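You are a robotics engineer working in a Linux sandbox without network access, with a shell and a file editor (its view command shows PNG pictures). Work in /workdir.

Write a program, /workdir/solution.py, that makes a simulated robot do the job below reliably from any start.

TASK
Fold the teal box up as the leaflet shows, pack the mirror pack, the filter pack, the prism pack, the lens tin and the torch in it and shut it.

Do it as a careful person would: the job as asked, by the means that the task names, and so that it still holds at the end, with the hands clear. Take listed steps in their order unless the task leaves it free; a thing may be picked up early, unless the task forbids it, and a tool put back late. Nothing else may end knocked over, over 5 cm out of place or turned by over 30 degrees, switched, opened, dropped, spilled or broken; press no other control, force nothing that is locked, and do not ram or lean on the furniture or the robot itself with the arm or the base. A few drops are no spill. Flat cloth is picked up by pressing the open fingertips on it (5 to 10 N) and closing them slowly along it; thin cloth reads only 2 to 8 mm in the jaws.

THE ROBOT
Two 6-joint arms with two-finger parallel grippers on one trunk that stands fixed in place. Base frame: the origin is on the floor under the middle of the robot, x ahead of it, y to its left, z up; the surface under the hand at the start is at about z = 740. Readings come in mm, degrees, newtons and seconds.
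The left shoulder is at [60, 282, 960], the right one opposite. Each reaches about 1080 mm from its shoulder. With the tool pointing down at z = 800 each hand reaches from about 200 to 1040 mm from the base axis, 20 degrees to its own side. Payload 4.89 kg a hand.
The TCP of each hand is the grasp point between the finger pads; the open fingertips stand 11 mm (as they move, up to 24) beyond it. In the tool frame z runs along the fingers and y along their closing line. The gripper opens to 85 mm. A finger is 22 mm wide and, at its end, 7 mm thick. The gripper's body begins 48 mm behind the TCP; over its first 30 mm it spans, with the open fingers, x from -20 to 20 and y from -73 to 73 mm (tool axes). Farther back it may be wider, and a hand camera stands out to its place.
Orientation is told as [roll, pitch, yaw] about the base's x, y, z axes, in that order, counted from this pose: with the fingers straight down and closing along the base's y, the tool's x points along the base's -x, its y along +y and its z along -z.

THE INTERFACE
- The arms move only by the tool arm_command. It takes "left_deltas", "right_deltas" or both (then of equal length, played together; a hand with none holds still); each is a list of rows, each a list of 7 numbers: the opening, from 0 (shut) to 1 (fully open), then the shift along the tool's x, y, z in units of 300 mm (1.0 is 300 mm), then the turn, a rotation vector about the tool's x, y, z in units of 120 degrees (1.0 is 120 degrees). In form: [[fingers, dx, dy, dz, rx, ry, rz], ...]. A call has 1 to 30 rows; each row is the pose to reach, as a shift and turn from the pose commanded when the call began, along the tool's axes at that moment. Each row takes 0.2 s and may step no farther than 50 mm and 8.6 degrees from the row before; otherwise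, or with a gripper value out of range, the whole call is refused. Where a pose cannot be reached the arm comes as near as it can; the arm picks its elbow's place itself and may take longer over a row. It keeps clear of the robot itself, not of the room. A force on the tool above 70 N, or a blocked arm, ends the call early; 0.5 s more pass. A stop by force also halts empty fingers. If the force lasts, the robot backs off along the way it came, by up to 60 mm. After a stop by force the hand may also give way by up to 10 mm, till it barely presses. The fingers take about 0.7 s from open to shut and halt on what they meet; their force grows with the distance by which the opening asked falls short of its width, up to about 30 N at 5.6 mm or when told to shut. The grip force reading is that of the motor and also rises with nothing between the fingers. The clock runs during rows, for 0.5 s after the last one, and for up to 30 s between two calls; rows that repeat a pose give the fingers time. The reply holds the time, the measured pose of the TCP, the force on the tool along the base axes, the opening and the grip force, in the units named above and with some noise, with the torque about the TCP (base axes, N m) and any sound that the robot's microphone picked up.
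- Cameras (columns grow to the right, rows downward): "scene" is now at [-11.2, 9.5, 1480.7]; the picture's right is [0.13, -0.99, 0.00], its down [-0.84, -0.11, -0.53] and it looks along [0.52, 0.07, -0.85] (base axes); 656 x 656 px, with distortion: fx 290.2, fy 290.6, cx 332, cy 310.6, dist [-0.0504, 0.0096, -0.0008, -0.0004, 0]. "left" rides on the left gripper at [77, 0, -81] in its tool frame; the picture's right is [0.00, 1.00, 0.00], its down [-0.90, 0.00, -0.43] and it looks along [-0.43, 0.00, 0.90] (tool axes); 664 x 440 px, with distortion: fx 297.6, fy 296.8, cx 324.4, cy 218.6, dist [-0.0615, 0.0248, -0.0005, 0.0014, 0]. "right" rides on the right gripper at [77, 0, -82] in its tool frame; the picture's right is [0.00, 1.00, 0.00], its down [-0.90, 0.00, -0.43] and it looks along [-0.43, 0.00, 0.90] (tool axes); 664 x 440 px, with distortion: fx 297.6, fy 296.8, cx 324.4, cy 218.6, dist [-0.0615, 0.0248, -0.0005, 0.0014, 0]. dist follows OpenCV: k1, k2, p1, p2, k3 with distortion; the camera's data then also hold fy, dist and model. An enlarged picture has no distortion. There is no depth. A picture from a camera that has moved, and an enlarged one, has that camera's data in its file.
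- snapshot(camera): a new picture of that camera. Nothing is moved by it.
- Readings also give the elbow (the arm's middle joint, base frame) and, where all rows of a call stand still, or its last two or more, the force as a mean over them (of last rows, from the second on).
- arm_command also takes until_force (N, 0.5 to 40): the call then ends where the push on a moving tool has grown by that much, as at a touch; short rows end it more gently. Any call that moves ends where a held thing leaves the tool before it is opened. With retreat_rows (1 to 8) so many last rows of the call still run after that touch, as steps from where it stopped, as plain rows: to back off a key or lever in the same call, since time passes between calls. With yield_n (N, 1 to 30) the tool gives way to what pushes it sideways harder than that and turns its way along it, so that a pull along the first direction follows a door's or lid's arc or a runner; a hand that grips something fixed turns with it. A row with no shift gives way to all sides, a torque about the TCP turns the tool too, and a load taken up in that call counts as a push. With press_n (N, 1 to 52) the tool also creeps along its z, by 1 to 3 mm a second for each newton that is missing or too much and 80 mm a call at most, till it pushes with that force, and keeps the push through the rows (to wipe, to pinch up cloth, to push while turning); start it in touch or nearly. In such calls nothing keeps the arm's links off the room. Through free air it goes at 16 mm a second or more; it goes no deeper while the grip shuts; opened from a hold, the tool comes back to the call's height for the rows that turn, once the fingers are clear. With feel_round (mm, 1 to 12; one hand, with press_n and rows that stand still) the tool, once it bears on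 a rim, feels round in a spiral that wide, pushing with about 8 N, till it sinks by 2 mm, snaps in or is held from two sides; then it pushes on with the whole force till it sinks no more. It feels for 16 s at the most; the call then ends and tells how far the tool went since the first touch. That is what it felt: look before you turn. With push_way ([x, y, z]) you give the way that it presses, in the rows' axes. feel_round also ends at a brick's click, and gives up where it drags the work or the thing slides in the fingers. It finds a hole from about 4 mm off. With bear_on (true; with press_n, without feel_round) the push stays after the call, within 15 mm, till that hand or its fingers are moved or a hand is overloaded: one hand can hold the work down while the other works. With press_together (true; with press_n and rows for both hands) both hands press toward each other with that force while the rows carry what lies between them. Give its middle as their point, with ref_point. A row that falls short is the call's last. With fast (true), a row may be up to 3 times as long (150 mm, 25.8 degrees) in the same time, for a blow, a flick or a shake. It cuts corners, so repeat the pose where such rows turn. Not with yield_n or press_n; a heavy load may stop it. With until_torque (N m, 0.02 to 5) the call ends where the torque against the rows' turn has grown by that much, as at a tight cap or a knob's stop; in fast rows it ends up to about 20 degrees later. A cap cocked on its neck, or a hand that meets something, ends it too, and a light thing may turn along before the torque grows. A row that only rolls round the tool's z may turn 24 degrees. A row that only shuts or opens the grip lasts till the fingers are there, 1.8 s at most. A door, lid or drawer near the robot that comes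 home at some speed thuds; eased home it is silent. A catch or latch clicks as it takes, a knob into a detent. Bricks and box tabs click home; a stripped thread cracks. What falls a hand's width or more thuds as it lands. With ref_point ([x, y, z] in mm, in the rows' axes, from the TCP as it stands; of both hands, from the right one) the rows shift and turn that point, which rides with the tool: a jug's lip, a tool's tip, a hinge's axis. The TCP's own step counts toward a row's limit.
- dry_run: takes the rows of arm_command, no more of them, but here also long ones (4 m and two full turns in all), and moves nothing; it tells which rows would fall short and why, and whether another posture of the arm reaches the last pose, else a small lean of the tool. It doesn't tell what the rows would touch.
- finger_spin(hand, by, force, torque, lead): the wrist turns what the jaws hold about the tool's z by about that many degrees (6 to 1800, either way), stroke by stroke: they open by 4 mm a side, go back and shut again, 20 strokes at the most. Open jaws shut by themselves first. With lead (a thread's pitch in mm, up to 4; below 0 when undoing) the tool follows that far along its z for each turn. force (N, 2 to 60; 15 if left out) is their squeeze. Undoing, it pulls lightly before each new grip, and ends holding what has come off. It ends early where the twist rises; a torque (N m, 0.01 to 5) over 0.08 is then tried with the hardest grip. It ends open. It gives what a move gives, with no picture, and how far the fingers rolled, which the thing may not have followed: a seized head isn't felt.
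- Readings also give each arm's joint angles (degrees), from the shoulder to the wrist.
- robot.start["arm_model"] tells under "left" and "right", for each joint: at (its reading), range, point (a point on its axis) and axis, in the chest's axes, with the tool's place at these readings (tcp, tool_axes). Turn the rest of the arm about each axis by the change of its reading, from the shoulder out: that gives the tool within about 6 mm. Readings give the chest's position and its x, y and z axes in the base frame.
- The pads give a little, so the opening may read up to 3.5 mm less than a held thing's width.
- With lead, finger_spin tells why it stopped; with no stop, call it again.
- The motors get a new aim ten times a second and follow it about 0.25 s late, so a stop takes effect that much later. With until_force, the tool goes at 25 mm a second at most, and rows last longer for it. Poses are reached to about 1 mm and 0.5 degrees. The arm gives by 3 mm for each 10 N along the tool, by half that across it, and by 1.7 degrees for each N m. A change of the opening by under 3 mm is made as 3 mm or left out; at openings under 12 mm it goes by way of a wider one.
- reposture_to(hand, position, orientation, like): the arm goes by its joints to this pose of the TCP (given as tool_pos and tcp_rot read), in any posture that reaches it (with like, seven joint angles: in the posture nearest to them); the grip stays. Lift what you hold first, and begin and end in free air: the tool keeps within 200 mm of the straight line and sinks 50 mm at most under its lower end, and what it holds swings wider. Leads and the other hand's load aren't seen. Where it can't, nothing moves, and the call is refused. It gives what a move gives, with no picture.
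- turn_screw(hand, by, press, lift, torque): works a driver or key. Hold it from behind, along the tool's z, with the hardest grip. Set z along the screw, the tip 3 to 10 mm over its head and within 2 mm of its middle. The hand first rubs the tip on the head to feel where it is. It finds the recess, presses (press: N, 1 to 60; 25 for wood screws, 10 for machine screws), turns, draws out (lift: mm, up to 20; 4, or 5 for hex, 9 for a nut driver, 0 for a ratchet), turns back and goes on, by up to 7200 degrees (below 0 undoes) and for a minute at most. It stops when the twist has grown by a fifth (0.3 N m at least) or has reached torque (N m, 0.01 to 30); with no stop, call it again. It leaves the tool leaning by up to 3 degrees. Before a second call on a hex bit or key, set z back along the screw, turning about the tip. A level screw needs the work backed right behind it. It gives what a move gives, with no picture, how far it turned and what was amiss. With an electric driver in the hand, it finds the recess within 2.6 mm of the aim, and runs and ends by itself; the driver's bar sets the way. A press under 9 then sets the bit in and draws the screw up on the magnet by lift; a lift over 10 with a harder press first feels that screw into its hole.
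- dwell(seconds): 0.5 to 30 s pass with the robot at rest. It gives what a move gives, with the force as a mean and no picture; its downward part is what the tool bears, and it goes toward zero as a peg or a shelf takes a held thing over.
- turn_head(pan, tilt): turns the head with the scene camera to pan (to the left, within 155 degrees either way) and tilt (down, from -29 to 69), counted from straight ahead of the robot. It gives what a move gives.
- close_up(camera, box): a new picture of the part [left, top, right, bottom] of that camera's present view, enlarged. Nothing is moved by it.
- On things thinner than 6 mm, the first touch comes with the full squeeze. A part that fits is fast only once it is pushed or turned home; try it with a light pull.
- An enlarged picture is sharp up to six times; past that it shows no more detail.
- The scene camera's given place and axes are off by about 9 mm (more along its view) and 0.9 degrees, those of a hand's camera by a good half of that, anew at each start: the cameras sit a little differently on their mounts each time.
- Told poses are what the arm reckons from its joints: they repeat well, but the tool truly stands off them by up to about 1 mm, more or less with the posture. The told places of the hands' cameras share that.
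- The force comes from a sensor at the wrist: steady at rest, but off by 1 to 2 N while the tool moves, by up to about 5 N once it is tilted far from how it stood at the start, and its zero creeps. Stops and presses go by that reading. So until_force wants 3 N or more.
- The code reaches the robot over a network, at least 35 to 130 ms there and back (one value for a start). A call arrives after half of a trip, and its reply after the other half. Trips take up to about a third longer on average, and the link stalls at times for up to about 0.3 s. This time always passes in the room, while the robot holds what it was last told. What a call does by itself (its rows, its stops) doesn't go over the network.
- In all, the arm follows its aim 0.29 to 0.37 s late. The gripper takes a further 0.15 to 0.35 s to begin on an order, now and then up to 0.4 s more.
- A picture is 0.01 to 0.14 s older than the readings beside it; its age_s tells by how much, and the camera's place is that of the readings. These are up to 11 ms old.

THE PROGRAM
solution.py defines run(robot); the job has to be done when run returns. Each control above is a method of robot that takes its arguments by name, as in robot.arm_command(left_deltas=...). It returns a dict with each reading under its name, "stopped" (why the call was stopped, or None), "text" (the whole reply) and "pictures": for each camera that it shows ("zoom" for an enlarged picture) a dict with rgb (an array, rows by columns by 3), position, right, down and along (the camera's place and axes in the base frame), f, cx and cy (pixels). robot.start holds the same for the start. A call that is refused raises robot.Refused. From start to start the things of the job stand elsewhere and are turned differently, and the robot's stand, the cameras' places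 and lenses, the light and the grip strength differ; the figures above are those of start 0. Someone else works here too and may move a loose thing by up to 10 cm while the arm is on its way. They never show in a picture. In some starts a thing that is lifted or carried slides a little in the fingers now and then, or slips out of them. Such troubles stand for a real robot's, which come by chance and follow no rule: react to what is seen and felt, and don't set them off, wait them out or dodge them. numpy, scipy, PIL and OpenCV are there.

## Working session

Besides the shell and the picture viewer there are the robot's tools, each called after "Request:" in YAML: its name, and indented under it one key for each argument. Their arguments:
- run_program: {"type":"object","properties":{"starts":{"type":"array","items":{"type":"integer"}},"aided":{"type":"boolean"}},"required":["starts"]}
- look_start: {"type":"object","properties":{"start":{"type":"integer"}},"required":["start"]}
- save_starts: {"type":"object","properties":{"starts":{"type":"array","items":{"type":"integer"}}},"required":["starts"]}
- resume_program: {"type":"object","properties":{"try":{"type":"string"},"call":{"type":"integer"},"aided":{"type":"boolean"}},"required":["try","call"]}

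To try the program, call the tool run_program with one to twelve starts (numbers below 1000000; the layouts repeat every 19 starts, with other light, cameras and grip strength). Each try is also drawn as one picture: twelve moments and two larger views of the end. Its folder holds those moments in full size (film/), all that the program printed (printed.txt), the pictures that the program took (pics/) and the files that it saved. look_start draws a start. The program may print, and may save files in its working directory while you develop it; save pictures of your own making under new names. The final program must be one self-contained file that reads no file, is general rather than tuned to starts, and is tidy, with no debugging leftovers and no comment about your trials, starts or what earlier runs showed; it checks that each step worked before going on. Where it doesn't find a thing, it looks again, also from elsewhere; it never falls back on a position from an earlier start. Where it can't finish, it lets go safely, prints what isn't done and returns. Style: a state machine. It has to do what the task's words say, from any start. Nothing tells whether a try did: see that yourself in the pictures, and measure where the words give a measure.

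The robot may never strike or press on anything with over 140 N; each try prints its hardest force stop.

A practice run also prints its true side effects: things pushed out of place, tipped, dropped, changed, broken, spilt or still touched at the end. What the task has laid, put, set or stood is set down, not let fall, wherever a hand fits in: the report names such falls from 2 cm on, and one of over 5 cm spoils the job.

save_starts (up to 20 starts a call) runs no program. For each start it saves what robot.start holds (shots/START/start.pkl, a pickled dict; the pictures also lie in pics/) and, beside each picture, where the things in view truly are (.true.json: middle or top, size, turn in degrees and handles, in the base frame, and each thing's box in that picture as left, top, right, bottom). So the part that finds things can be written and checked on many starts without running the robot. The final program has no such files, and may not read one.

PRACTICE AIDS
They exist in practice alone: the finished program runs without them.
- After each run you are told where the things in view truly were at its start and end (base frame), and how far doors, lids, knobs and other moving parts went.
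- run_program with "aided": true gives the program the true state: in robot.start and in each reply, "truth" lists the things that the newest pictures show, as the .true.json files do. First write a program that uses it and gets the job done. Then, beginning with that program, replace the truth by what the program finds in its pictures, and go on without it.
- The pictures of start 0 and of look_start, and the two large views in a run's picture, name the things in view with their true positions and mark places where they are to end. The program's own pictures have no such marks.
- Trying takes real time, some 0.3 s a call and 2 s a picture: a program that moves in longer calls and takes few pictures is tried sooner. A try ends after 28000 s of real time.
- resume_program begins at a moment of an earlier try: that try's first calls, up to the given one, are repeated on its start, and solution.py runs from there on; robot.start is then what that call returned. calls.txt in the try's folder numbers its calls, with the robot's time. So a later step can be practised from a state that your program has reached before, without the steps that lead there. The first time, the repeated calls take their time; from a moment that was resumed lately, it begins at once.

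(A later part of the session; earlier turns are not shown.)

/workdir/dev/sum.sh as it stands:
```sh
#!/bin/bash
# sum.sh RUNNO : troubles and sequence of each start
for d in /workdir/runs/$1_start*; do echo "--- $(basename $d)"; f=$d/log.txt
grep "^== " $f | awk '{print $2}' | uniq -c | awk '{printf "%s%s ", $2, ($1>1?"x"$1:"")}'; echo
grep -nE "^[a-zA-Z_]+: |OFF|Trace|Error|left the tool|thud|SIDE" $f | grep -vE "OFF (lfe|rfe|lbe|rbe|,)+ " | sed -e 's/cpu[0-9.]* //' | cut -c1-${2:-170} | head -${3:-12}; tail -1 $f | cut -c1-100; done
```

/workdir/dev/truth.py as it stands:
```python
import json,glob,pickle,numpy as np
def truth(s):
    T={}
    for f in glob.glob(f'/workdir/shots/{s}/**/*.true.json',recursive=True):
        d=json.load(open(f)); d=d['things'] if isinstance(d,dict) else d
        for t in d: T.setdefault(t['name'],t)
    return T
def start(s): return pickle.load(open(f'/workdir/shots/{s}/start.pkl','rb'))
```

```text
truly, at the end (base frame, mm): teal box middle [443.0, 292.0, 741.0], turned -90.0 degrees; teal box inside top [444.0, 292.0, 743.0], turned -90.0 degrees; cream goods tray middle [490.0, -125.0, 746.0], turned -88.0 degrees; teal box left lid wing middle [445.0, 375.0, 770.0], turned to 87.7 degrees (shut 90.0, open 0.0); teal box left side middle [442.0, 379.0, 766.0], turned to 89.5 degrees (shut 90.0, open 0.0); teal box lid middle [448.0, 292.0, 789.0], turned to 91.2 degrees (shut 90.0, open 0.0); teal box right side middle [443.0, 206.0, 766.0], turned to 89.2 degrees (shut 90.0, open 0.0); teal box right lid wing middle [446.0, 210.0, 770.0], turned to 87.7 degrees (shut 90.0, open 0.0); teal box wall top middle [354.0, 292.0, 790.0], turned to 89.3 degrees (shut 90.0, open 0.0); teal box lid flap middle [362.0, 292.0, 769.0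], turned to 88.7 degrees (shut 90.0, open 0.0); teal box back wall middle [535.0, 293.0, 766.0], turned to 89.0 degrees (shut 90.0, open 0.0); teal box inner wall middle [358.0, 292.0, 766.0], turned to 89.8 degrees (shut 90.0, open 0.0); teal box front wall middle [351.0, 292.0, 766.0], turned to 89.4 degrees (shut 90.0, open 0.0); orange t-shirt middle [745.0, 705.0, 746.0], its own corners (two of the hem, then the upper outer ends) [[911.0, 829.0, 742.0], [578.0, 829.0, 742.0], [676.0, 726.0, 745.0], [813.0, 722.0, 745.0]], the middle of its top edge [745.0, 805.0, 746.0], 49% lying open; blue cloth middle [711.0, -358.0, 766.0], its own corners [[833.0, -355.0, 745.0], [725.0, -395.0, 745.0], [590.0, -385.0, 764.0], [723.0, -365.0, 792.0]], 20% lying open
truly, parts that move: teal box left lid wing turns from 90 (shut) to 0 (open) degrees: 0 at the start, 0 to 128 on the way, 87.7 at the end; teal box left back ear turns from 90 (shut) to 0 (open) degrees: 0 at the start, -31.6 to 144.3 on the way, 89.5 at the end; teal box lid turns from 90 (shut) to 0 (open) degrees: 0 at the start, -0.2 to 91.2 on the way, 91.2 at the end; teal box back wall turns from 90 (shut) to 0 (open) degrees: -0 at the start, -0.3 to 89.5 on the way, 89 at the end; teal box left side turns from 90 (shut) to 0 (open) degrees: 0 at the start, 0 to 147.5 on the way, 89.5 at the end; teal box lid flap turns from 90 (shut) to 0 (open) degrees: 0 at the start, 0 to 123.9 on the way, 88.7 at the end; teal box right lid wing turns from 90 (shut) to 0 (open) degrees: 0 at the start, 0 to 126.5 on the way, 87.7 at the end; teal box right side turns from 90 (shut) to 0 (open) degrees: 0 at the start, 0 to 144.8 on the way, 89.2 at the end
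 The box is packed and shut.

start 33: the program ran to its end; ended at 1298 s after 598 calls; force stops 0; side effects: none; picture: runs/045_start33/film.png
truly, at the start (base frame, mm): teal box middle [530.0, 247.0, 741.0], turned -122.0 degrees; mirror pack middle [443.0, -186.0, 753.0], turned 178.0 degrees; teal box inside top [531.0, 246.0, 743.0], turned -122.0 degrees; filter pack middle [353.0, -184.0, 752.0], turned 178.0 degrees; prism pack middle [446.0, -101.0, 755.0], turned 178.0 degrees; lens tin middle [356.0, -99.0, 753.0], turned 178.0 degrees; torch middle [404.0, -15.0, 753.0], turned 178.0 degrees; blue cloth middle [661.0, -359.0, 766.0], its own corners [[783.0, -355.0, 745.0], [675.0, -395.0, 745.0], [540.0, -385.0, 764.0], [673.0, -365.0, 792.0]], 20% lying open; teal box back wall middle [628.0, 186.0, 741.0], turned to -0.0 degrees (shut 90.0, open 0.0); teal box left back ear middle [686.0, 280.0, 741.0], turned to 0.0 degrees (shut 90.0, open 0.0); teal box right back ear middle [569.0, 92.0, 741.0], turned to 0.0 degrees (shut 90.0, open 0.0); grey tray middle [685.0, -385.0, 752.0], turned 180.0 degrees; teal box lid middle [722.0, 127.0, 741.0], turned to 0.0 degrees (shut 90.0, open 0.0); teal box left side middle [588.0, 341.0, 741.0], turned to 0.0 degrees (shut 90.0, open 0.0); teal box right side middle [471.0, 153.0, 741.0], turned to 0.0 degrees (shut 90.0, open 0.0); teal box left lid wing middle [778.0, 211.0, 741.0], turned to 0.0 degrees (shut 90.0, open 0.0)
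truly, at the end (base frame, mm): teal box middle [441.0, 294.0, 741.0], turned -91.0 degrees; teal box inside top [443.0, 294.0, 743.0], turned -91.0 degrees; cream goods tray middle [401.0, -100.0, 746.0], turned 178.0 degrees; teal box left lid wing middle [447.0, 377.0, 771.0], turned to 87.7 degrees (shut 90.0, open 0.0); teal box left side middle [443.0, 381.0, 766.0], turned to 89.3 degrees (shut 90.0, open 0.0); teal box lid middle [449.0, 294.0, 789.0], turned to 92.7 degrees (shut 90.0, open 0.0); teal box right side middle [439.0, 207.0, 766.0], turned to 89.2 degrees (shut 90.0, open 0.0); teal box right lid wing middle [443.0, 211.0, 771.0], turned to 87.7 degrees (shut 90.0, open 0.0); teal box wall top middle [353.0, 296.0, 790.0], turned to 90.4 degrees (shut 90.0, open 0.0); teal box lid flap middle [361.0, 296.0, 770.0], turned to 86.9 degrees (shut 90.0, open 0.0); teal box inner wall middle [357.0, 296.0, 766.0], turned to 88.8 degrees (shut 90.0, open 0.0); teal box back wall middle [534.0, 292.0, 766.0], turned to 87.4 degrees (shut 90.0, open 0.0); teal box front wall middle [350.0, 296.0, 766.0], turned to 89.4 degrees (shut 90.0, open 0.0); orange t-shirt middle [695.0, 705.0, 746.0], its own corners (two of the hem, then the upper outer ends) [[861.0, 829.0, 742.0], [529.0, 829.0, 742.0], [626.0, 726.0, 745.0], [764.0, 721.0, 745.0]], the middle of its top edge [695.0, 805.0, 746.0], 49% lying open; blue cloth middle [657.0, -367.0, 763.0], its own corners [[782.0, -378.0, 745.0], [676.0, -414.0, 745.0], [537.0, -397.0, 774.0], [662.0, -379.0, 793.0]], 20% lying open
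truly, parts that move: teal box back wall turns from 90 (shut) to 0 (open) degrees: -0 at the start, -0.2 to 87.4 on the way, 87.4 at the end; teal box left back ear turns from 90 (shut) to 0 (open) degrees: 0 at the start, -28.4 to 141.2 on the way, 89.4 at the end; teal box right back ear turns from 90 (shut) to 0 (open) degrees: 0 at the start, -23.5 to 146.1 on the way, 89.4 at the end; teal box lid turns from 90 (shut) to 0 (open) degrees: 0 at the start, -0.2 to 92.7 on the way, 92.7 at the end; teal box left side turns from 90 (shut) to 0 (open) degrees: 0 at the start, 0 to 146.9 on the way, 89.3 at the end; teal box right side turns from 90 (shut) to 0 (open) degrees: 0 at the start, 0 to 144.5 on the way, 89.2 at the end; teal box left lid wing turns from 90 (shut) to 0 (open) degrees: 0 at the start, -0.6 to 128.1 on the way, 87.7 at the end; teal box right lid wing turns from 90 (shut) to 0 (open) degrees: 0 at the start, 0 to 126.6 on the way, 87.7 at the end
 The box is packed and shut.

start 34: the program ran to its end; ended at 1236 s after 552 calls; force stops 0; side effects: none; picture: runs/045_start34/film.png
truly, at the start (base frame, mm): teal box middle [436.0, 217.0, 741.0], turned -85.0 degrees; mirror pack middle [479.0, -84.0, 753.0], turned -94.0 degrees; teal box inside top [438.0, 217.0, 743.0], turned -85.0 degrees; filter pack middle [473.0, -174.0, 752.0], turned -94.0 degrees; prism pack middle [394.0, -79.0, 755.0], turned -94.0 degrees; lens tin middle [388.0, -168.0, 753.0], turned -94.0 degrees; torch middle [306.0, -118.0, 753.0], turned -94.0 degrees; teal box left lid wing middle [657.0, 336.0, 741.0], turned to 0.0 degrees (shut 90.0, open 0.0); teal box lid middle [662.0, 235.0, 741.0], turned to 0.0 degrees (shut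 90.0, open 0.0); teal box lid flap middle [768.0, 244.0, 741.0], turned to 0.0 degrees (shut 90.0, open 0.0); teal box left back ear middle [542.0, 336.0, 741.0], turned to 0.0 degrees (shut 90.0, open 0.0); teal box back wall middle [552.0, 226.0, 741.0], turned to -0.0 degrees (shut 90.0, open 0.0); blue cloth middle [611.0, -359.0, 766.0], its own corners [[733.0, -355.0, 745.0], [625.0, -395.0, 745.0], [490.0, -385.0, 764.0], [623.0, -365.0, 792.0]], 20% lying open; teal box right lid wing middle [673.0, 135.0, 741.0], turned to 0.0 degrees (shut 90.0, open 0.0); grey tray middle [635.0, -385.0, 752.0], turned 180.0 degrees; teal box right back ear middle [560.0, 116.0, 741.0], turned to 0.0 degrees (shut 90.0, open 0.0)
truly, at the end (base frame, mm): teal box middle [442.0, 293.0, 741.0], turned -90.0 degrees; teal box inside top [443.0, 293.0, 743.0], turned -90.0 degrees; cream goods tray middle [391.0, -123.0, 746.0], turned -94.0 degrees; teal box left lid wing middle [445.0, 376.0, 771.0], turned to 87.7 degrees (shut 90.0, open 0.0); teal box left side middle [441.0, 380.0, 766.0], turned to 89.3 degrees (shut 90.0, open 0.0); orange t-shirt middle [645.0, 705.0, 746.0], its own corners (two of the hem, then the upper outer ends) [[811.0, 829.0, 742.0], [479.0, 829.0, 742.0], [576.0, 726.0, 745.0], [714.0, 721.0, 745.0]], the middle of its top edge [645.0, 805.0, 746.0], 49% lying open; teal box lid middle [449.0, 293.0, 789.0], turned to 92.2 degrees (shut 90.0, open 0.0); teal box right side middle [442.0, 206.0, 766.0], turned to 89.2 degrees (shut 90.0, open 0.0); teal box right lid wing middle [446.0, 210.0, 771.0], turned to 87.7 degrees (shut 90.0, open 0.0); teal box wall top middle [353.0, 293.0, 789.0], turned to 90.8 degrees (shut 90.0, open 0.0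); teal box lid flap middle [361.0, 293.0, 770.0], turned to 87.5 degrees (shut 90.0, open 0.0); teal box back wall middle [534.0, 293.0, 766.0], turned to 87.8 degrees (shut 90.0, open 0.0); teal box inner wall middle [357.0, 293.0, 766.0], turned to 88.4 degrees (shut 90.0, open 0.0); teal box front wall middle [350.0, 293.0, 766.0], turned to 89.4 degrees (shut 90.0, open 0.0); blue cloth middle [611.0, -359.0, 766.0], its own corners [[733.0, -355.0, 745.0], [625.0, -395.0, 745.0], [490.0, -385.0, 764.0], [623.0, -365.0, 792.0]], 20% lying open; grey tray middle [635.0, -385.0, 752.0], turned 180.0 degrees
truly, parts that move: teal box left lid wing turns from 90 (shut) to 0 (open) degrees: 0 at the start, 0 to 127.5 on the way, 87.7 at the end; teal box lid turns from 90 (shut) to 0 (open) degrees: 0 at the start, -0.2 to 92.2 on the way, 92.2 at the end; teal box lid flap turns from 90 (shut) to 0 (open) degrees: 0 at the start, 0 to 120.1 on the way, 87.5 at the end; teal box left back ear turns from 90 (shut) to 0 (open) degrees: 0 at the start, -27.9 to 143.5 on the way, 89.4 at the end; teal box back wall turns from 90 (shut) to 0 (open) degrees: -0 at the start, -0.2 to 90.5 on the way, 87.8 at the end; teal box right lid wing turns from 90 (shut) to 0 (open) degrees: 0 at the start, 0 to 126.9 on the way, 87.7 at the end; teal box right back ear turns from 90 (shut) to 0 (open) degrees: 0 at the start, -27.9 to 144.1 on the way, 89.4 at the end; teal box right side turns from 90 (shut) to 0 (open) degrees: 0 at the start, 0 to 146.5 on the way, 89.2 at the end
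 The box is packed and shut.

start 36: the program ran to its end; ended at 1143 s after 516 calls; force stops 0; side effects: none; picture: runs/045_start36/film.png
truly, at the start (base frame, mm): teal box middle [526.0, 225.0, 741.0], turned -70.0 degrees; mirror pack middle [334.0, -20.0, 753.0], turned 0.0 degrees; teal box inside top [527.0, 225.0, 743.0], turned -70.0 degrees; filter pack middle [424.0, -20.0, 752.0], turned 0.0 degrees; prism pack middle [334.0, -105.0, 755.0], turned 0.0 degrees; lens tin middle [424.0, -105.0, 753.0], turned 0.0 degrees; torch middle [379.0, -190.0, 753.0], turned 0.0 degrees; teal box back wall middle [635.0, 264.0, 741.0], turned to -0.0 degrees (shut 90.0, open 0.0); blue cloth middle [611.0, -359.0, 766.0], its own corners [[733.0, -355.0, 745.0], [625.0, -395.0, 745.0], [490.0, -385.0, 764.0], [623.0, -365.0, 792.0]], 20% lying open; teal box left back ear middle [596.0, 368.0, 741.0], turned to 0.0 degrees (shut 90.0, open 0.0); teal box right back ear middle [672.0, 160.0, 741.0], turned to 0.0 degrees (shut 90.0, open 0.0); teal box left side middle [488.0, 329.0, 741.0], turned to 0.0 degrees (shut 90.0, open 0.0); teal box right side middle [563.0, 121.0, 741.0], turned to 0.0 degrees (shut 90.0, open 0.0); teal box lid middle [738.0, 302.0, 741.0], turned to 0.0 degrees (shut 90.0, open 0.0); grey tray middle [635.0, -385.0, 752.0], turned 180.0 degrees; teal box left lid wing middle [707.0, 398.0, 741.0], turned to 0.0 degrees (shut 90.0, open 0.0)
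truly, at the end (base frame, mm): teal box middle [442.0, 293.0, 741.0], turned -90.0 degrees; teal box inside top [444.0, 293.0, 743.0], turned -90.0 degrees; cream goods tray middle [379.0, -105.0, 746.0], turned 0.0 degrees; teal box left lid wing middle [446.0, 376.0, 771.0], turned to 87.7 degrees (shut 90.0, open 0.0); teal box left side middle [442.0, 380.0, 766.0], turned to 89.3 degrees (shut 90.0, open 0.0); orange t-shirt middle [645.0, 705.0, 746.0], its own corners (two of the hem, then the upper outer ends) [[811.0, 829.0, 742.0], [479.0, 829.0, 742.0], [576.0, 726.0, 745.0], [714.0, 721.0, 745.0]], the middle of its top edge [645.0, 805.0, 746.0], 49% lying open; teal box lid middle [450.0, 293.0, 789.0], turned to 92.7 degrees (shut 90.0, open 0.0); teal box right side middle [443.0, 207.0, 766.0], turned to 89.2 degrees (shut 90.0, open 0.0); teal box right lid wing middle [447.0, 211.0, 771.0], turned to 87.7 degrees (shut 90.0, open 0.0); teal box wall top middle [354.0, 293.0, 790.0], turned to 89.5 degrees (shut 90.0, open 0.0); teal box lid flap middle [362.0, 293.0, 770.0], turned to 86.9 degrees (shut 90.0, open 0.0); teal box back wall middle [535.0, 294.0, 766.0], turned to 87.4 degrees (shut 90.0, open 0.0); teal box inner wall middle [358.0, 293.0, 766.0], turned to 89.6 degrees (shut 90.0, open 0.0); teal box front wall middle [351.0, 293.0, 766.0], turned to 89.4 degrees (shut 90.0, open 0.0); blue cloth middle [611.0, -359.0, 766.0], its own corners [[733.0, -355.0, 745.0], [625.0, -395.0, 745.0], [490.0, -385.0, 764.0], [623.0, -365.0, 792.0]], 20% lying open; grey tray middle [635.0, -385.0, 752.0], turned 180.0 degrees
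truly, parts that move: teal box back wall turns from 90 (shut) to 0 (open) degrees: -0 at the start, -0.2 to 87.4 on the way, 87.4 at the end; teal box left back ear turns from 90 (shut) to 0 (open) degrees: 0 at the start, -27.9 to 142.8 on the way, 89.4 at the end; teal box right back ear turns from 90 (shut) to 0 (open) degrees: 0 at the start, -25.8 to 144.7 on the way, 89.4 at the end; teal box left side turns from 90 (shut) to 0 (open) degrees: 0 at the start, 0 to 146.5 on the way, 89.3 at the end; teal box right side turns from 90 (shut) to 0 (open) degrees: 0 at the start, 0 to 145.4 on the way, 89.2 at the end; teal box lid turns from 90 (shut) to 0 (open) degrees: 0 at the start, -0.2 to 92.7 on the way, 92.7 at the end; teal box left lid wing turns from 90 (shut) to 0 (open) degrees: 0 at the start, 0 to 128.1 on the way, 87.7 at the end; teal box right front ear turns from 90 (shut) to 0 (open) degrees: -0 at the start, -25.8 to 136.9 on the way, 89.6 at the end
 The box is packed and shut.

start 19: the program ran to its end; ended at 1238 s after 559 calls; force stops 0; side effects: none; picture: runs/045_start19/film.png
truly, at the start (base frame, mm): teal box middle [476.0, 216.0, 741.0], turned -80.0 degrees; mirror pack middle [486.0, -93.0, 753.0], turned -90.0 degrees; teal box inside top [478.0, 216.0, 743.0], turned -80.0 degrees; filter pack middle [486.0, -183.0, 752.0], turned -90.0 degrees; prism pack middle [401.0, -93.0, 755.0], turned -90.0 degrees; lens tin middle [401.0, -183.0, 753.0], turned -90.0 degrees; torch middle [316.0, -137.0, 753.0], turned -90.0 degrees; teal box right side middle [494.0, 107.0, 741.0], turned to 0.0 degrees (shut 90.0, open 0.0); teal box back wall middle [590.0, 235.0, 741.0], turned to -0.0 degrees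 (shut 90.0, open 0.0); teal box right back ear middle [608.0, 126.0, 741.0], turned to 0.0 degrees (shut 90.0, open 0.0); blue cloth middle [611.0, -359.0, 766.0], its own corners [[733.0, -355.0, 745.0], [625.0, -395.0, 745.0], [490.0, -385.0, 764.0], [623.0, -365.0, 792.0]], 20% lying open; teal box left side middle [458.0, 325.0, 741.0], turned to 0.0 degrees (shut 90.0, open 0.0); teal box front wall middle [362.0, 197.0, 741.0], turned to -0.0 degrees (shut 90.0, open 0.0); teal box left back ear middle [571.0, 344.0, 741.0], turned to 0.0 degrees (shut 90.0, open 0.0); teal box right front ear middle [379.0, 87.0, 741.0], turned to -0.0 degrees (shut 90.0, open 0.0); teal box lid middle [699.0, 254.0, 741.0], turned to 0.0 degrees (shut 90.0, open 0.0)
truly, at the end (base frame, mm): teal box middle [445.0, 294.0, 741.0], turned -90.0 degrees; teal box inside top [447.0, 294.0, 743.0], turned -90.0 degrees; cream goods tray middle [401.0, -138.0, 746.0], turned -90.0 degrees; teal box left lid wing middle [447.0, 377.0, 771.0], turned to 87.7 degrees (shut 90.0, open 0.0); teal box left side middle [445.0, 380.0, 766.0], turned to 89.5 degrees (shut 90.0, open 0.0); orange t-shirt middle [645.0, 705.0, 746.0], its own corners (two of the hem, then the upper outer ends) [[811.0, 829.0, 742.0], [479.0, 829.0, 742.0], [576.0, 726.0, 745.0], [714.0, 721.0, 745.0]], the middle of its top edge [645.0, 805.0, 746.0], 49% lying open; teal box lid middle [450.0, 294.0, 789.0], turned to 90.4 degrees (shut 90.0, open 0.0); teal box right side middle [445.0, 207.0, 766.0], turned to 89.4 degrees (shut 90.0, open 0.0); teal box right lid wing middle [447.0, 211.0, 771.0], turned to 87.7 degrees (shut 90.0, open 0.0); teal box wall top middle [356.0, 294.0, 790.0], turned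 to 89.4 degrees (shut 90.0, open 0.0); teal box lid flap middle [364.0, 294.0, 770.0], turned to 89.7 degrees (shut 90.0, open 0.0); teal box back wall middle [537.0, 294.0, 766.0], turned to 89.6 degrees (shut 90.0, open 0.0); teal box inner wall middle [360.0, 294.0, 766.0], turned to 89.8 degrees (shut 90.0, open 0.0); teal box front wall middle [353.0, 294.0, 766.0], turned to 89.4 degrees (shut 90.0, open 0.0); blue cloth middle [611.0, -359.0, 766.0], its own corners [[733.0, -355.0, 745.0], [625.0, -395.0, 745.0], [490.0, -385.0, 764.0], [623.0, -365.0, 792.0]], 20% lying open; grey tray middle [635.0, -385.0, 752.0], turned 180.0 degrees
truly, parts that move: teal box right side turns from 90 (shut) to 0 (open) degrees: 0 at the start, 0 to 146.4 on the way, 89.4 at the end; teal box back wall turns from 90 (shut) to 0 (open) degrees: -0 at the start, -0 to 90.5 on the way, 89.6 at the end; teal box right back ear turns from 90 (shut) to 0 (open) degrees: 0 at the start, -27.9 to 144.7 on the way, 89.6 at the end; teal box left side turns from 90 (shut) to 0 (open) degrees: 0 at the start, 0 to 146.6 on the way, 89.5 at the end; teal box front wall turns from 90 (shut) to 0 (open) degrees: -0 at the start, -0 to 91.2 on the way, 89.4 at the end; teal box left back ear turns from 90 (shut) to 0 (open) degrees: 0 at the start, -27.9 to 144.5 on the way, 89.6 at the end; teal box right front ear turns from 90 (shut) to 0 (open) degrees: -0 at the start, -27.9 to 134.6 on the way, 89.6 at the end; teal box lid turns from 90 (shut) to 0 (open) degrees: 0 at the start, -0.2 to 90.4 on the way, 90.4 at the end
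 The box is packed and shut.

start 26: the program ran to its end; ended at 1146 s after 508 calls; force stops 0; side effects: none; picture: runs/045_start26/film.png
truly, at the start (base frame, mm): teal box middle [420.0, 222.0, 741.0], turned -47.0 degrees; mirror pack middle [482.0, -100.0, 753.0], turned -93.0 degrees; teal box inside top [421.0, 223.0, 743.0], turned -47.0 degrees; filter pack middle [478.0, -190.0, 752.0], turned -93.0 degrees; prism pack middle [397.0, -96.0, 755.0], turned -93.0 degrees; lens tin middle [393.0, -186.0, 753.0], turned -93.0 degrees; torch middle [310.0, -137.0, 753.0], turned -93.0 degrees; teal box right back ear middle [580.0, 220.0, 741.0], turned to 0.0 degrees (shut 90.0, open 0.0); teal box right lid wing middle [657.0, 305.0, 741.0], turned to 0.0 degrees (shut 90.0, open 0.0); blue cloth middle [611.0, -359.0, 766.0], its own corners [[733.0, -355.0, 745.0], [625.0, -395.0, 745.0], [490.0, -385.0, 764.0], [623.0, -365.0, 792.0]], 20% lying open; teal box right side middle [495.0, 141.0, 741.0], turned to 0.0 degrees (shut 90.0, open 0.0); teal box back wall middle [505.0, 301.0, 741.0], turned to -0.0 degrees (shut 90.0, open 0.0); teal box lid middle [586.0, 376.0, 741.0], turned to 0.0 degrees (shut 90.0, open 0.0); grey tray middle [635.0, -385.0, 752.0], turned 180.0 degrees; cream goods tray middle [395.0, -141.0, 746.0], turned -93.0 degrees; teal box lid flap middle [663.0, 448.0, 741.0], turned to 0.0 degrees (shut 90.0, open 0.0)
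truly, at the end (base frame, mm): teal box middle [442.0, 294.0, 741.0], turned -88.0 degrees; teal box inside top [444.0, 294.0, 743.0], turned -88.0 degrees; cream goods tray middle [395.0, -141.0, 746.0], turned -93.0 degrees; teal box left lid wing middle [442.0, 376.0, 771.0], turned to 87.8 degrees (shut 90.0, open 0.0); teal box left side middle [440.0, 380.0, 766.0], turned to 89.7 degrees (shut 90.0, open 0.0); orange t-shirt middle [645.0, 705.0, 746.0], its own corners (two of the hem, then the upper outer ends) [[811.0, 829.0, 742.0], [479.0, 829.0, 742.0], [576.0, 726.0, 745.0], [714.0, 721.0, 745.0]], the middle of its top edge [645.0, 805.0, 746.0], 49% lying open; teal box lid middle [447.0, 294.0, 789.0], turned to 90.8 degrees (shut 90.0, open 0.0); teal box right side middle [444.0, 207.0, 766.0], turned to 89.6 degrees (shut 90.0, open 0.0); teal box right lid wing middle [447.0, 211.0, 771.0], turned to 87.7 degrees (shut 90.0, open 0.0); teal box wall top middle [353.0, 291.0, 789.0], turned to 92.1 degrees (shut 90.0, open 0.0); teal box back wall middle [534.0, 296.0, 766.0], turned to 89.3 degrees (shut 90.0, open 0.0); teal box lid flap middle [361.0, 291.0, 769.0], turned to 89.2 degrees (shut 90.0, open 0.0); teal box inner wall middle [357.0, 291.0, 766.0], turned to 87.0 degrees (shut 90.0, open 0.0); teal box front wall middle [350.0, 291.0, 766.0], turned to 89.4 degrees (shut 90.0, open 0.0); blue cloth middle [611.0, -359.0, 766.0], its own corners [[733.0, -355.0, 745.0], [625.0, -395.0, 745.0], [490.0, -385.0, 764.0], [623.0, -365.0, 792.0]], 20% lying open; grey tray middle [635.0, -385.0, 752.0], turned 180.0 degrees
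truly, parts that move: teal box right back ear turns from 90 (shut) to 0 (open) degrees: 0 at the start, -27.5 to 143.9 on the way, 89.5 at the end; teal box right lid wing turns from 90 (shut) to 0 (open) degrees: 0 at the start, 0 to 126.9 on the way, 87.7 at the end; teal box right side turns from 90 (shut) to 0 (open) degrees: 0 at the start, 0 to 146 on the way, 89.6 at the end; teal box back wall turns from 90 (shut) to 0 (open) degrees: -0 at the start, -0 to 90.2 on the way, 89.3 at the end; teal box lid turns from 90 (shut) to 0 (open) degrees: 0 at the start, -0.2 to 90.8 on the way, 90.8 at the end; teal box lid flap turns from 90 (shut) to 0 (open) degrees: 0 at the start, 0 to 123.6 on the way, 89.2 at the end; teal box right front ear turns from 90 (shut) to 0 (open) degrees: -0 at the start, -27.5 to 136.5 on the way, 89.6 at the end; teal box inner wall turns from 90 (shut) to 0 (open) degrees: 0 at the start, 0 to 108.7 on the way, 87 at the end
 The box is packed and shut.
```

```bash
cd /workdir && dev/sum.sh 045 170 8 | grep -v "held $" | grep -v "OFF \(y,\)\?flap" | cut -c1-260
```

```text
--- 045_start19
find_blank raise_first_side slide_box raise_second_side fold_earsx2 raise_front_wallx2 roll_front_wall slide_box lift_lid raise_back_wall fold_wingx2 fold_flap pack_goodx6 guide_wings_in tuck_flap parkx2 
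200:    #203 508s l 35.4,30.5,6.5 F -5.2,-2.3,34.4 g0/31 | R -86.6,-10.6,9.8 F 1.6,1.2,-0.4 g14/1 | fw=90 wt=78 iw=101 @521,289 !! stopped in row 2 (right hand): the held
394:pack_good: the filter pack is not where it was
430:  INSPECT #428 996s x=446.0(-2.0) y=293.3(+0.3) heading=0.3(+0.3) agree 87.2,78.1 OFF x ['filt', 'mirr'] 
The box is packed and shut.
--- 045_start23
find_blank raise_first_side slide_box raise_second_side fold_earsx2 raise_front_wall roll_front_wall slide_box lift_lid raise_back_wall fold_wingx2 fold_flap pack_goodx5 guide_wings_in tuck_flap parkx2 
159:  INSPECT #163 423s x=517.8(-2.2) y=289.3(+0.3) heading=0.6(-0.4) fw=51.4(+0.2) wt=31.2(-8.5) iw=17.9(+9.4) agree 83.5,80.6 OFF x,wt,iw  
199:  INSPECT #203 501s x=518.7(-2.3) y=290.2(+0.2) heading=0.3(+0.3) fw=89.5(+0.1) wt=88.7(-2.7) iw=90.0(+2.3) agree 92.5,82.7 OFF x  
212:  INSPECT #216 525s x=440.5(-2.5) y=291.8(+0.8) heading=0.1(+0.1) agree 93.0,85.8 OFF x  
237:  INSPECT #241 590s x=440.7(-2.3) y=292.9(+0.9) heading=0.4(+0.4) bw=1.0(+1.0) lid=22.4(-1.4) flap=1.4(-0.0) agree 88.7,84.3 OFF x  
259:  INSPECT #263 651s x=441.9(-2.1) y=293.2(+0.2) heading=0.8(-0.2) bw=43.4(-0.7) lid=23.9(+0.4) lw=1.8(+1.4) agree 89.5,81.3 OFF x  
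282:  INSPECT #286 706s x=442.4(-2.6) y=293.8(+0.8) heading=0.8(-0.2) bw=43.9(-0.3) lid=23.9(-0.1) lw=71.4(+0.9) agree 88.5,80.1 OFF x  
306:  INSPECT #310 766s x=443.7(-2.3) y=294.4(+0.4) heading=0.7(-0.3) bw=44.3(-0.0) lid=23.1(-0.3) rw=69.3(-0.2) agree 88.8,80.8 OFF x  
329:  INSPECT #333 829s x=444.6(-2.4) y=295.3(+0.3) heading=1.0(+0.0) bw=34.2(-0.6) lid=26.0(+1.0) flap=71.4(-1.4) agree 85.8,82.0 OFF x  
The box is packed and shut.
--- 045_start25
find_blank raise_first_side slide_box raise_second_side fold_earsx2 raise_front_wall roll_front_wall slide_box lift_lid raise_back_wall fold_wingx2 fold_flap pack_goodx7 guide_wings_in tuck_flap parkx2 
159:  INSPECT #163 434s x=520.0(-0.0) y=288.2(+1.2) heading=0.5(+0.5) fw=51.0(-0.2) wt=32.5(-10.4) iw=16.4(+12.5) lfe=78.5(-6.1) agree 78.3,74.0 OFF wt,iw,lfe  
171:    #174 460s l 37.0,31.0,6.9 F -5.7,-3.3,34.9 g0/16 | R -76.4,-10.0,26.3 F -0.7,1.8,-3.0 g32/5 | fw=90 wt=98 iw=35 @520,288 !! stopped in row 5 (right hand): the hel
342:pack_good: the fingers don't get round the mirror pack
579:  INSPECT #557 1276s x=441.1(+0.1) y=298.8(+2.8) heading=2.0(-0.0) bw=88.1(-1.4) lid=89.5(-1.2) flap=88.0(-1.3) agree 81.7,69.7 OFF y ['filt', 'lens', 'mirr', 'pris',
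The box is packed and shut.
--- 045_start26
find_blank raise_first_side slide_box raise_second_side fold_earsx2 raise_front_wall roll_front_wall slide_box lift_lid raise_back_wall fold_wingx2 fold_flap pack_goodx5 guide_wings_in tuck_flap parkx2 
470:    #   GOOD prism pack pic456 reach 75: ('446.9,290.2,742.8', -1.6, 'SIDE') truth ([447.0, 291.0, 754.0], -179.0)
The box is packed and shut.
--- 045_start27
find_blank raise_first_side slide_box raise_second_side slide_box fold_earsx2 raise_front_wall roll_front_wall slide_box lift_lid raise_back_wall fold_wingx2 fold_flap pack_goodx5 guide_wings_in tuck_flap parkx2 
172:  INSPECT #176 433s x=518.2(-1.8) y=290.4(+0.4) heading=0.4(+0.4) fw=52.9(+1.4) wt=31.5(-9.2) iw=16.4(+8.6) agree 87.5,88.1 OFF wt,iw  
340:  INSPECT #344 823s x=445.0(-2.0) y=293.7(-0.3) heading=0.8(-0.2) bw=30.9(+0.1) lid=24.9(+0.2) flap=70.6(-1.1) agree 89.1,87.8 OFF x  
The box is packed and shut.
--- 045_start28
find_blank raise_first_side slide_box raise_second_side fold_earsx2 raise_front_wall roll_front_wall slide_box lift_lid raise_back_wall fold_wingx2 fold_flap pack_goodx5 guide_wings_in tuck_flap parkx2 
172:    #175 430s l 36.4,30.2,7.0 F -7.8,-0.0,35.8 g0/20 | R -80.0,-10.5,11.8 F -2.5,0.5,3.0 g24/8 | fw=89 wt=97 iw=62 @521,291 !! stopped in row 2 (right hand): the held
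442:    #   GOOD prism pack pic433 reach 75: ('444.9,290.0,742.8', -3.1, 'SIDE') truth ([448.0, 290.0, 754.0], -178.0)
The box is packed and shut.
--- 045_start31
find_blank raise_first_side slide_box raise_second_side fold_earsx2 raise_front_wall roll_front_wall slide_box lift_lid raise_back_wall fold_wingx2 fold_flap pack_goodx5 guide_wings_in tuck_flap parkx2 
The box is packed and shut.
--- 045_start32
find_blank raise_first_side slide_box raise_second_side fold_earsx2 raise_front_wall roll_front_wall slide_box lift_lid raise_back_wall fold_wingx2 fold_flap pack_goodx5 guide_wings_in tuck_flap parkx2 
The box is packed and shut.
--- 045_start33
find_blank raise_first_side slide_box raise_second_side fold_earsx2 raise_front_wall roll_front_wall slide_box lift_lid raise_back_wall fold_wingx2 fold_flap pack_goodx8 guide_wings_in tuck_flap parkx2 
448:pack_good: the lens tin is not in the fingers
507:pack_good: the lens tin is not where it was
The box is packed and shut.
--- 045_start34
find_blank raise_first_side slide_box raise_second_side fold_earsx2 raise_front_wall roll_front_wall slide_box lift_lid raise_back_wall fold_wingx2 fold_flap pack_goodx7 guide_wings_in tuck_flap parkx2 
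172:    #175 444s l 36.3,29.8,6.7 F -7.8,0.6,34.0 g0/31 | R -79.7,-8.9,12.0 F 2.4,1.3,2.0 g27/2 | fw=89 wt=97 iw=56 @520,289 !! stopped in row 3 (right hand): the held th
174:    #177 447s l 36.4,29.9,6.8 F -7.3,0.7,32.8 g0/31 | R -80.9,-10.3,9.7 F 2.8,2.1,0.3 g24/9 | fw=89 wt=96 iw=63 @521,289 !! stopped in row 2 (right hand): the held th
457:pack_good: the torch is not in the fingers
584:  INSPECT #550 1231s x=441.6(-0.4) y=295.6(+2.6) heading=0.3(+0.3) bw=86.7(-1.1) lid=91.1(-1.1) flap=88.0(+0.5) agree 85.7,69.1 OFF y ['filt', 'lens', 'mirr', 'pris',
The box is packed and shut.
--- 045_start36
find_blank raise_first_side slide_box raise_second_side fold_earsx2 raise_front_wall roll_front_wall slide_box lift_lid raise_back_wall fold_wingx2 fold_flap pack_goodx5 guide_wings_in tuck_flap parkx2 
171:    #174 442s l 35.6,30.4,6.9 F -6.5,-2.7,36.5 g0/30 | R -74.7,-9.1,20.2 F 1.3,1.9,3.3 g40/3 | fw=89 wt=91 iw=44 @520,292 !! stopped in row 5 (right hand): the held t
535:  INSPECT #514 1138s x=442.4(+0.4) y=295.8(+2.8) heading=-0.2(-0.2) bw=86.2(-1.2) lid=91.9(-0.8) flap=88.0(+1.1) agree 84.2,68.5 OFF y ['filt', 'lens', 'mirr', 'pris'
The box is packed and shut.
```

View /workdir/runs/045_start33/film.png

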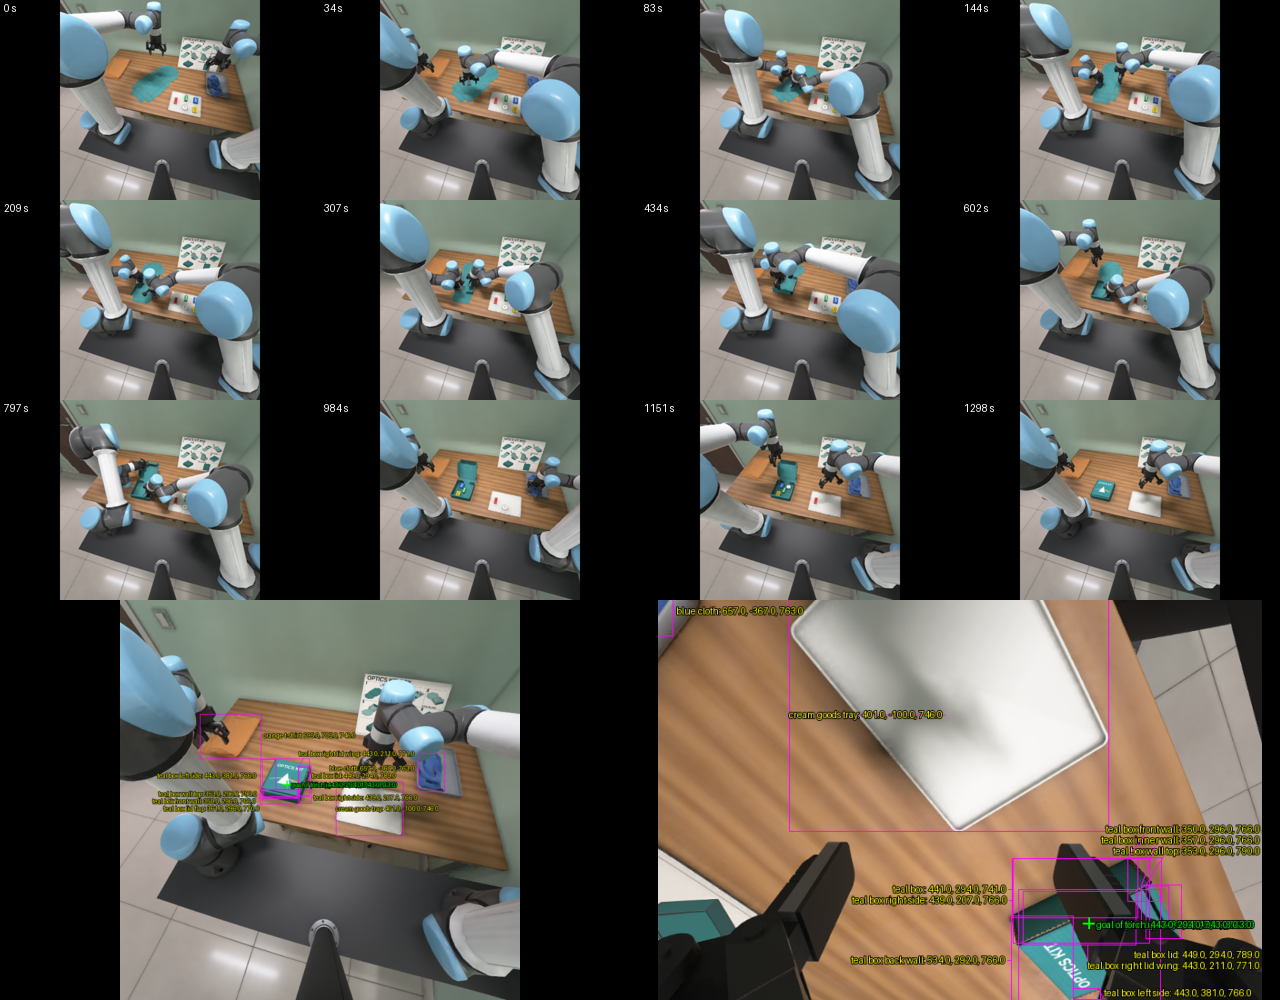

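```bash
cd /workdir && sed -n 432,560p runs/045_start33/log.txt | grep -v "^    #[0-9]* [0-9]*s L" | grep -v "#   GOOD" | cut -c1-150 | head -90
```

```text
    #426 988s R 123.5,-594.5,88.1 F -1.2,0.5,-0.2 g62/0 |  @446,295
    #427 989s R 122.0,-524.0,88.9 F -1.3,-0.2,0.1 g62/0 |  @446,295
  GOOD lens tin pic428 reach 25: None truth ([356.0, -99.0, 753.0], 178.0)
    #429 991s R 124.2,-664.2,88.2 F -1.2,1.1,0.1 g62/0 |  @446,295
  GOOD lens tin pic430 reach 25: ('552.0,-305.0,740.0', None, '') truth ([356.0, -99.0, 753.0], 178.0)
    #431 993s R 123.6,-594.1,58.0 F -1.1,-0.1,0.5 g62/0 |  @446,295
    #432 994s R 113.8,-597.9,58.1 F -1.2,0.6,0.1 g62/0 |  @446,295
  GOOD lens tin pic433 reach 25: None truth ([356.0, -99.0, 753.0], 178.0)
    #434 996s R 113.5,-597.9,88.3 F -1.3,0.5,-0.5 g62/0 |  @446,295
    #435 998s R 112.3,-527.9,88.3 F -1.3,0.1,0.2 g62/0 |  @446,295
  GOOD lens tin pic436 reach 25: None truth ([356.0, -99.0, 753.0], 178.0)
    #437 1000s R 113.9,-668.2,88.4 F -1.5,0.7,-0.1 g62/0 |  @446,295
  GOOD lens tin pic438 reach 25: ('554.0,-304.0,740.0', None, '') truth ([356.0, -99.0, 753.0], 178.0)
    #439 1001s R 113.6,-598.5,58.5 F -1.3,0.3,0.3 g62/0 |  @446,295
    #440 1005s R 115.2,-597.0,3.6 F -0.9,0.4,0.8 g62/0 |  @446,295
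    #441 1007s R 115.9,-597.1,5.1 F -0.9,1.0,5.5 g3/39 |  @446,295
pack_good: the lens tin is not in the fingers
    #443 1011s R 115.9,-597.1,5.1 F -1.3,0.5,0.1 g30/0 |  @446,295
    #444 1012s R 115.1,-597.1,48.3 F -1.1,0.5,-0.1 g30/0 |  @446,295
    #447 1017s R 115.3,-597.2,130.2 F -1.0,0.2,-0.5 g30/0 |  @446,295
    #448 1020s R -0.8,-354.5,190.9 F -1.0,0.3,-0.1 g85/0 |  @446,295
  INSPECT #453 1029s cpu0.3 x=445.9(-0.1) y=294.5(-0.5) heading=-0.8(-0.8) agree 87.6,86.6  ['filt', 'mirr', 'pris'] 
== pack_good  #453 1029s
    #455 1034s R 0.1,-354.9,280.8 F -1.3,0.6,-0.2 g85/0 |  @446,295
    #456 1037s R -39.6,-405.6,280.7 F -0.9,0.9,0.3 g85/0 |  @446,295
  GOOD lens tin pic457 reach 280: None truth ([356.0, -99.0, 753.0], 178.0)
    #458 1039s R 91.0,-403.7,280.4 F -1.4,0.1,0.5 g85/0 |  @446,295
  GOOD lens tin pic459 reach 280: None truth ([356.0, -99.0, 753.0], 178.0)
    #460 1042s R -42.9,-195.7,281.3 F -1.4,-0.3,0.3 g85/0 |  @446,295
  GOOD lens tin pic461 reach 280: ('356.0,-97.0,744.0', None, '') truth ([356.0, -99.0, 753.0], 178.0)
    #462 1046s R -84.6,-393.2,65.0 F -0.9,1.0,0.8 g62/0 |  @446,295
  GOOD lens tin pic463 reach 25: ('355.0,-95.0,744.0', None, '') truth ([356.0, -99.0, 753.0], 178.0)
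    #464 1049s R -85.4,-390.8,9.7 F -1.3,0.7,0.7 g62/0 |  @446,295
    #465 1052s R -85.4,-390.8,9.9 F -1.3,0.6,0.6 g46/43 |  @446,295
    #466 1053s R -85.7,-391.1,40.9 F -1.5,0.6,-0.6 g46/43 |  @446,295
    #467 1056s R -0.1,-155.2,40.8 F -1.5,0.4,-0.2 g46/43 |  @446,295
    #468 1059s R 0.3,-154.9,6.1 F -1.0,0.8,1.1 g46/43 |  @446,295 !! stopped in row 11 (right hand): the force on the tool changed by as much as was a
    #469 1061s R 0.3,-154.8,6.1 F -1.3,0.5,0.4 g54/0 |  @446,295
    #472 1066s R 0.0,-155.0,129.8 F -1.1,0.5,0.1 g54/0 |  @446,295
    #473 1069s R -0.5,-355.0,189.5 F -1.0,0.8,0.0 g85/0 |  @446,295
  INSPECT #478 1078s cpu0.3 x=445.8(-0.2) y=294.5(-0.5) heading=-0.8(-0.8) agree 86.8,85.8  ['filt', 'mirr', 'pris'] ['lens tin']
== pack_good  #478 1078s
    #480 1084s R 11.9,1.4,61.9 F -1.2,0.2,0.5 g62/0 |  @446,295
  GOOD lens tin pic481 reach 25: None truth ([444.0, 136.0, 749.0], 178.0)
    #482 1086s R 12.0,0.8,93.0 F -1.3,0.7,0.1 g62/0 |  @446,295
    #483 1087s R 11.1,70.6,92.4 F -1.2,0.5,-0.1 g62/0 |  @446,295
  GOOD lens tin pic484 reach 25: None truth ([444.0, 136.0, 749.0], 178.0)
    #485 1089s R 12.8,-68.8,92.5 F -1.4,1.5,0.3 g62/0 |  @446,295
  GOOD lens tin pic486 reach 25: None truth ([444.0, 136.0, 749.0], 178.0)
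    #487 1092s R -48.4,0.1,92.5 F -1.1,0.5,0.6 g62/0 |  @446,295
  GOOD lens tin pic488 reach 25: None truth ([444.0, 136.0, 749.0], 178.0)
pack_good: the lens tin is not where it was
    #490 1095s R -47.7,0.0,137.7 F -1.4,0.5,-0.3 g62/0 |  @446,295
    #491 1098s R -1.3,-354.3,190.8 F -1.2,0.7,0.4 g85/0 |  @446,295
  INSPECT #496 1107s cpu0.4 x=445.9(-0.1) y=294.4(-0.6) heading=-0.8(-0.8) agree 86.5,86.0  ['filt', 'mirr', 'pris'] 
== pack_good  #496 1107s
    #498 1112s R -1.0,-353.8,280.3 F -1.3,0.5,-0.3 g85/0 |  @446,295
    #499 1114s R -40.2,-404.7,280.5 F -1.1,0.8,0.4 g85/0 |  @446,295
  GOOD lens tin pic500 reach 280: ('443.0,132.0,744.0', None, '') truth ([444.0, 136.0, 749.0], 178.0)
    #501 1118s R -0.6,-161.8,59.7 F -1.6,0.2,0.5 g62/0 |  @446,295
  GOOD lens tin pic502 reach 25: ('444.0,136.0,740.0', None, '') truth ([444.0, 136.0, 749.0], 178.0)
    #503 1119s R 0.4,-158.7,59.5 F -1.4,0.5,0.5 g62/0 |  @446,295
  GOOD lens tin pic504 reach 25: ('446.0,137.0,740.0', None, '') truth ([444.0, 136.0, 749.0], 178.0)
    #505 1123s R 2.1,-157.6,5.4 F -1.5,0.5,0.3 g62/0 |  @446,295
    #506 1126s R 1.9,-157.6,4.6 F -1.3,0.7,0.5 g46/43 |  @446,295
    #507 1127s R 2.0,-157.3,39.7 F -1.3,0.8,-0.4 g46/43 |  @446,295
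    #508 1128s R 55.0,-135.0,39.8 F -1.7,0.3,0.0 g46/44 |  @446,295
  CONFIRM #509 1128s cpu0.1 x=445.9(-0.1) y=294.4(-0.6) heading=-0.8(-0.8) agree 71.1   
  GOOD lens tin pic510 reach 15: ('504.1,158.7,775.0', None, '') truth ([497.0, 159.0, 785.0], 178.0)
    #511 1130s R 54.7,-135.1,65.0 F -1.5,0.5,-0.5 g46/43 |  @446,295
    #512 1132s R 49.7,-33.8,64.7 F -1.2,0.3,0.0 g46/43 |  @446,295
    #513 1136s R 50.6,-33.2,7.5 F -1.2,1.0,1.5 g46/43 |  @446,295 !! stopped in row 17 (right hand): the force on the tool changed by as much as was a
    #514 1137s R 50.6,-33.3,7.4 F -1.4,0.4,0.5 g54/0 |  @446,295
    #517 1143s R 50.1,-33.2,130.1 F -1.4,0.8,0.0 g54/0 |  @446,295
    #518 1146s R -0.7,-354.5,190.7 F -1.3,1.0,0.3 g85/0 |  @446,295
  INSPECT #523 1155s cpu0.3 x=445.8(-0.2) y=294.3(-0.7) heading=-0.7(-0.7) agree 87.0,85.5  ['filt', 'lens', 'mirr', 'pris'] 
== pack_good  #523 1155s
    #525 1160s R -1.2,-354.1,280.4 F -1.3,0.7,-0.4 g85/0 |  @446,295
    #526 1162s R -40.3,-404.7,280.2 F -1.2,0.8,0.2 g85/0 |  @446,295
  GOOD torch pic527 reach 280: ('405.7,-15.3,744.0', 177.3, '') truth ([404.0, -15.0, 753.0], 178.0)
    #528 1165s R -36.0,-310.1,64.9 F -1.3,0.7,0.7 g42/0 |  @446,295
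  GOOD torch pic529 reach 25: ('405.7,-15.2,744.0', 177.7, '') truth ([404.0, -15.0, 753.0], 178.0)
```

```bash
cd /workdir && cat dev/vis.py | head -30; ls runs/045_start33/pics | head -8; cat runs/045_start33/pics/001_scene.json | head -c 700; grep -h "GOOD lens" runs/04[45]_*/log.txt | wc -l;  grep -h "GOOD lens" runs/04[45]_*/log.txt | grep -c "reach 280: None"; grep "GOOD lens" runs/045_start33/log.txt | head -5 | cut -c1-140
```

```text
import sys,glob,pickle,time,json
sys.path.insert(0,'/workdir/dev')
src=''.join(open(f).read() for f in sorted(glob.glob('/workdir/dev/final/[0-9]*.py')))
exec(compile(src,'final','exec'))
from PIL import Image
from truth import *
np.set_printoptions(precision=2,suppress=True,linewidth=200)
def flat(x,y,h): return Box({'x':x,'y':y,'heading':h,**{n:0. for n in HINGES}})
def overlay(view,box,k=2,reach=2):
    im=cv2.resize(view.rgb.astype(np.uint8),None,fx=k,fy=k,interpolation=cv2.INTER_CUBIC)
    e=expected_edges(view,box); o,c=find_edges(view,e,reach)
    for p,q in zip(e.pixel,c): cv2.circle(im,tuple(int(round(x*16)) for x in (p+0.5)*k-0.5),24,(255,255,0) if q>0.5 else (255,0,0),-1,cv2.LINE_AA,4)
    return im
def rectify(view,box,u0,u1,v0,v1,k,w=2.8):
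    U,Vv=np.meshgrid(np.arange(u0,u1,1/k),np.arange(v1,v0,-1/k))
    px=view.project(box.to_base(np.stack([U,Vv,U*0+w],-1)))
    return sample(view.rgb,px),view.shows(px)
000_left.json
000_left.png
000_right.json
000_right.png
000_scene.json
000_scene.png
001_scene.json
001_scene.png
{"position": [-11.4, 16.9, 1482.0], "right": [0.2204, -0.9754, 0.0], "down": [-0.8209, -0.1855, -0.5401], "along": [0.5268, 0.119, -0.8416], "f": 309.5, "cx": 332.0, "cy": 310.6, "fy": 310.0, "dist": [-0.0504, 0.0096, -0.0008, -0.0004, 0], "model": "radial", "age_s": 0.025}160
2
  GOOD lens tin pic413 reach 280: ('559.0,-313.0,744.0', None, '') truth ([356.0, -99.0, 753.0], 178.0)
  GOOD lens tin pic415 reach 25: None truth ([356.0, -99.0, 753.0], 178.0)
  GOOD lens tin pic418 reach 25: None truth ([356.0, -99.0, 753.0], 178.0)
  GOOD lens tin pic420 reach 25: None truth ([356.0, -99.0, 753.0], 178.0)
  GOOD lens tin pic422 reach 25: ('562.0,-301.0,740.0', None, '') truth ([356.0, -99.0, 753.0], 178.0)
```

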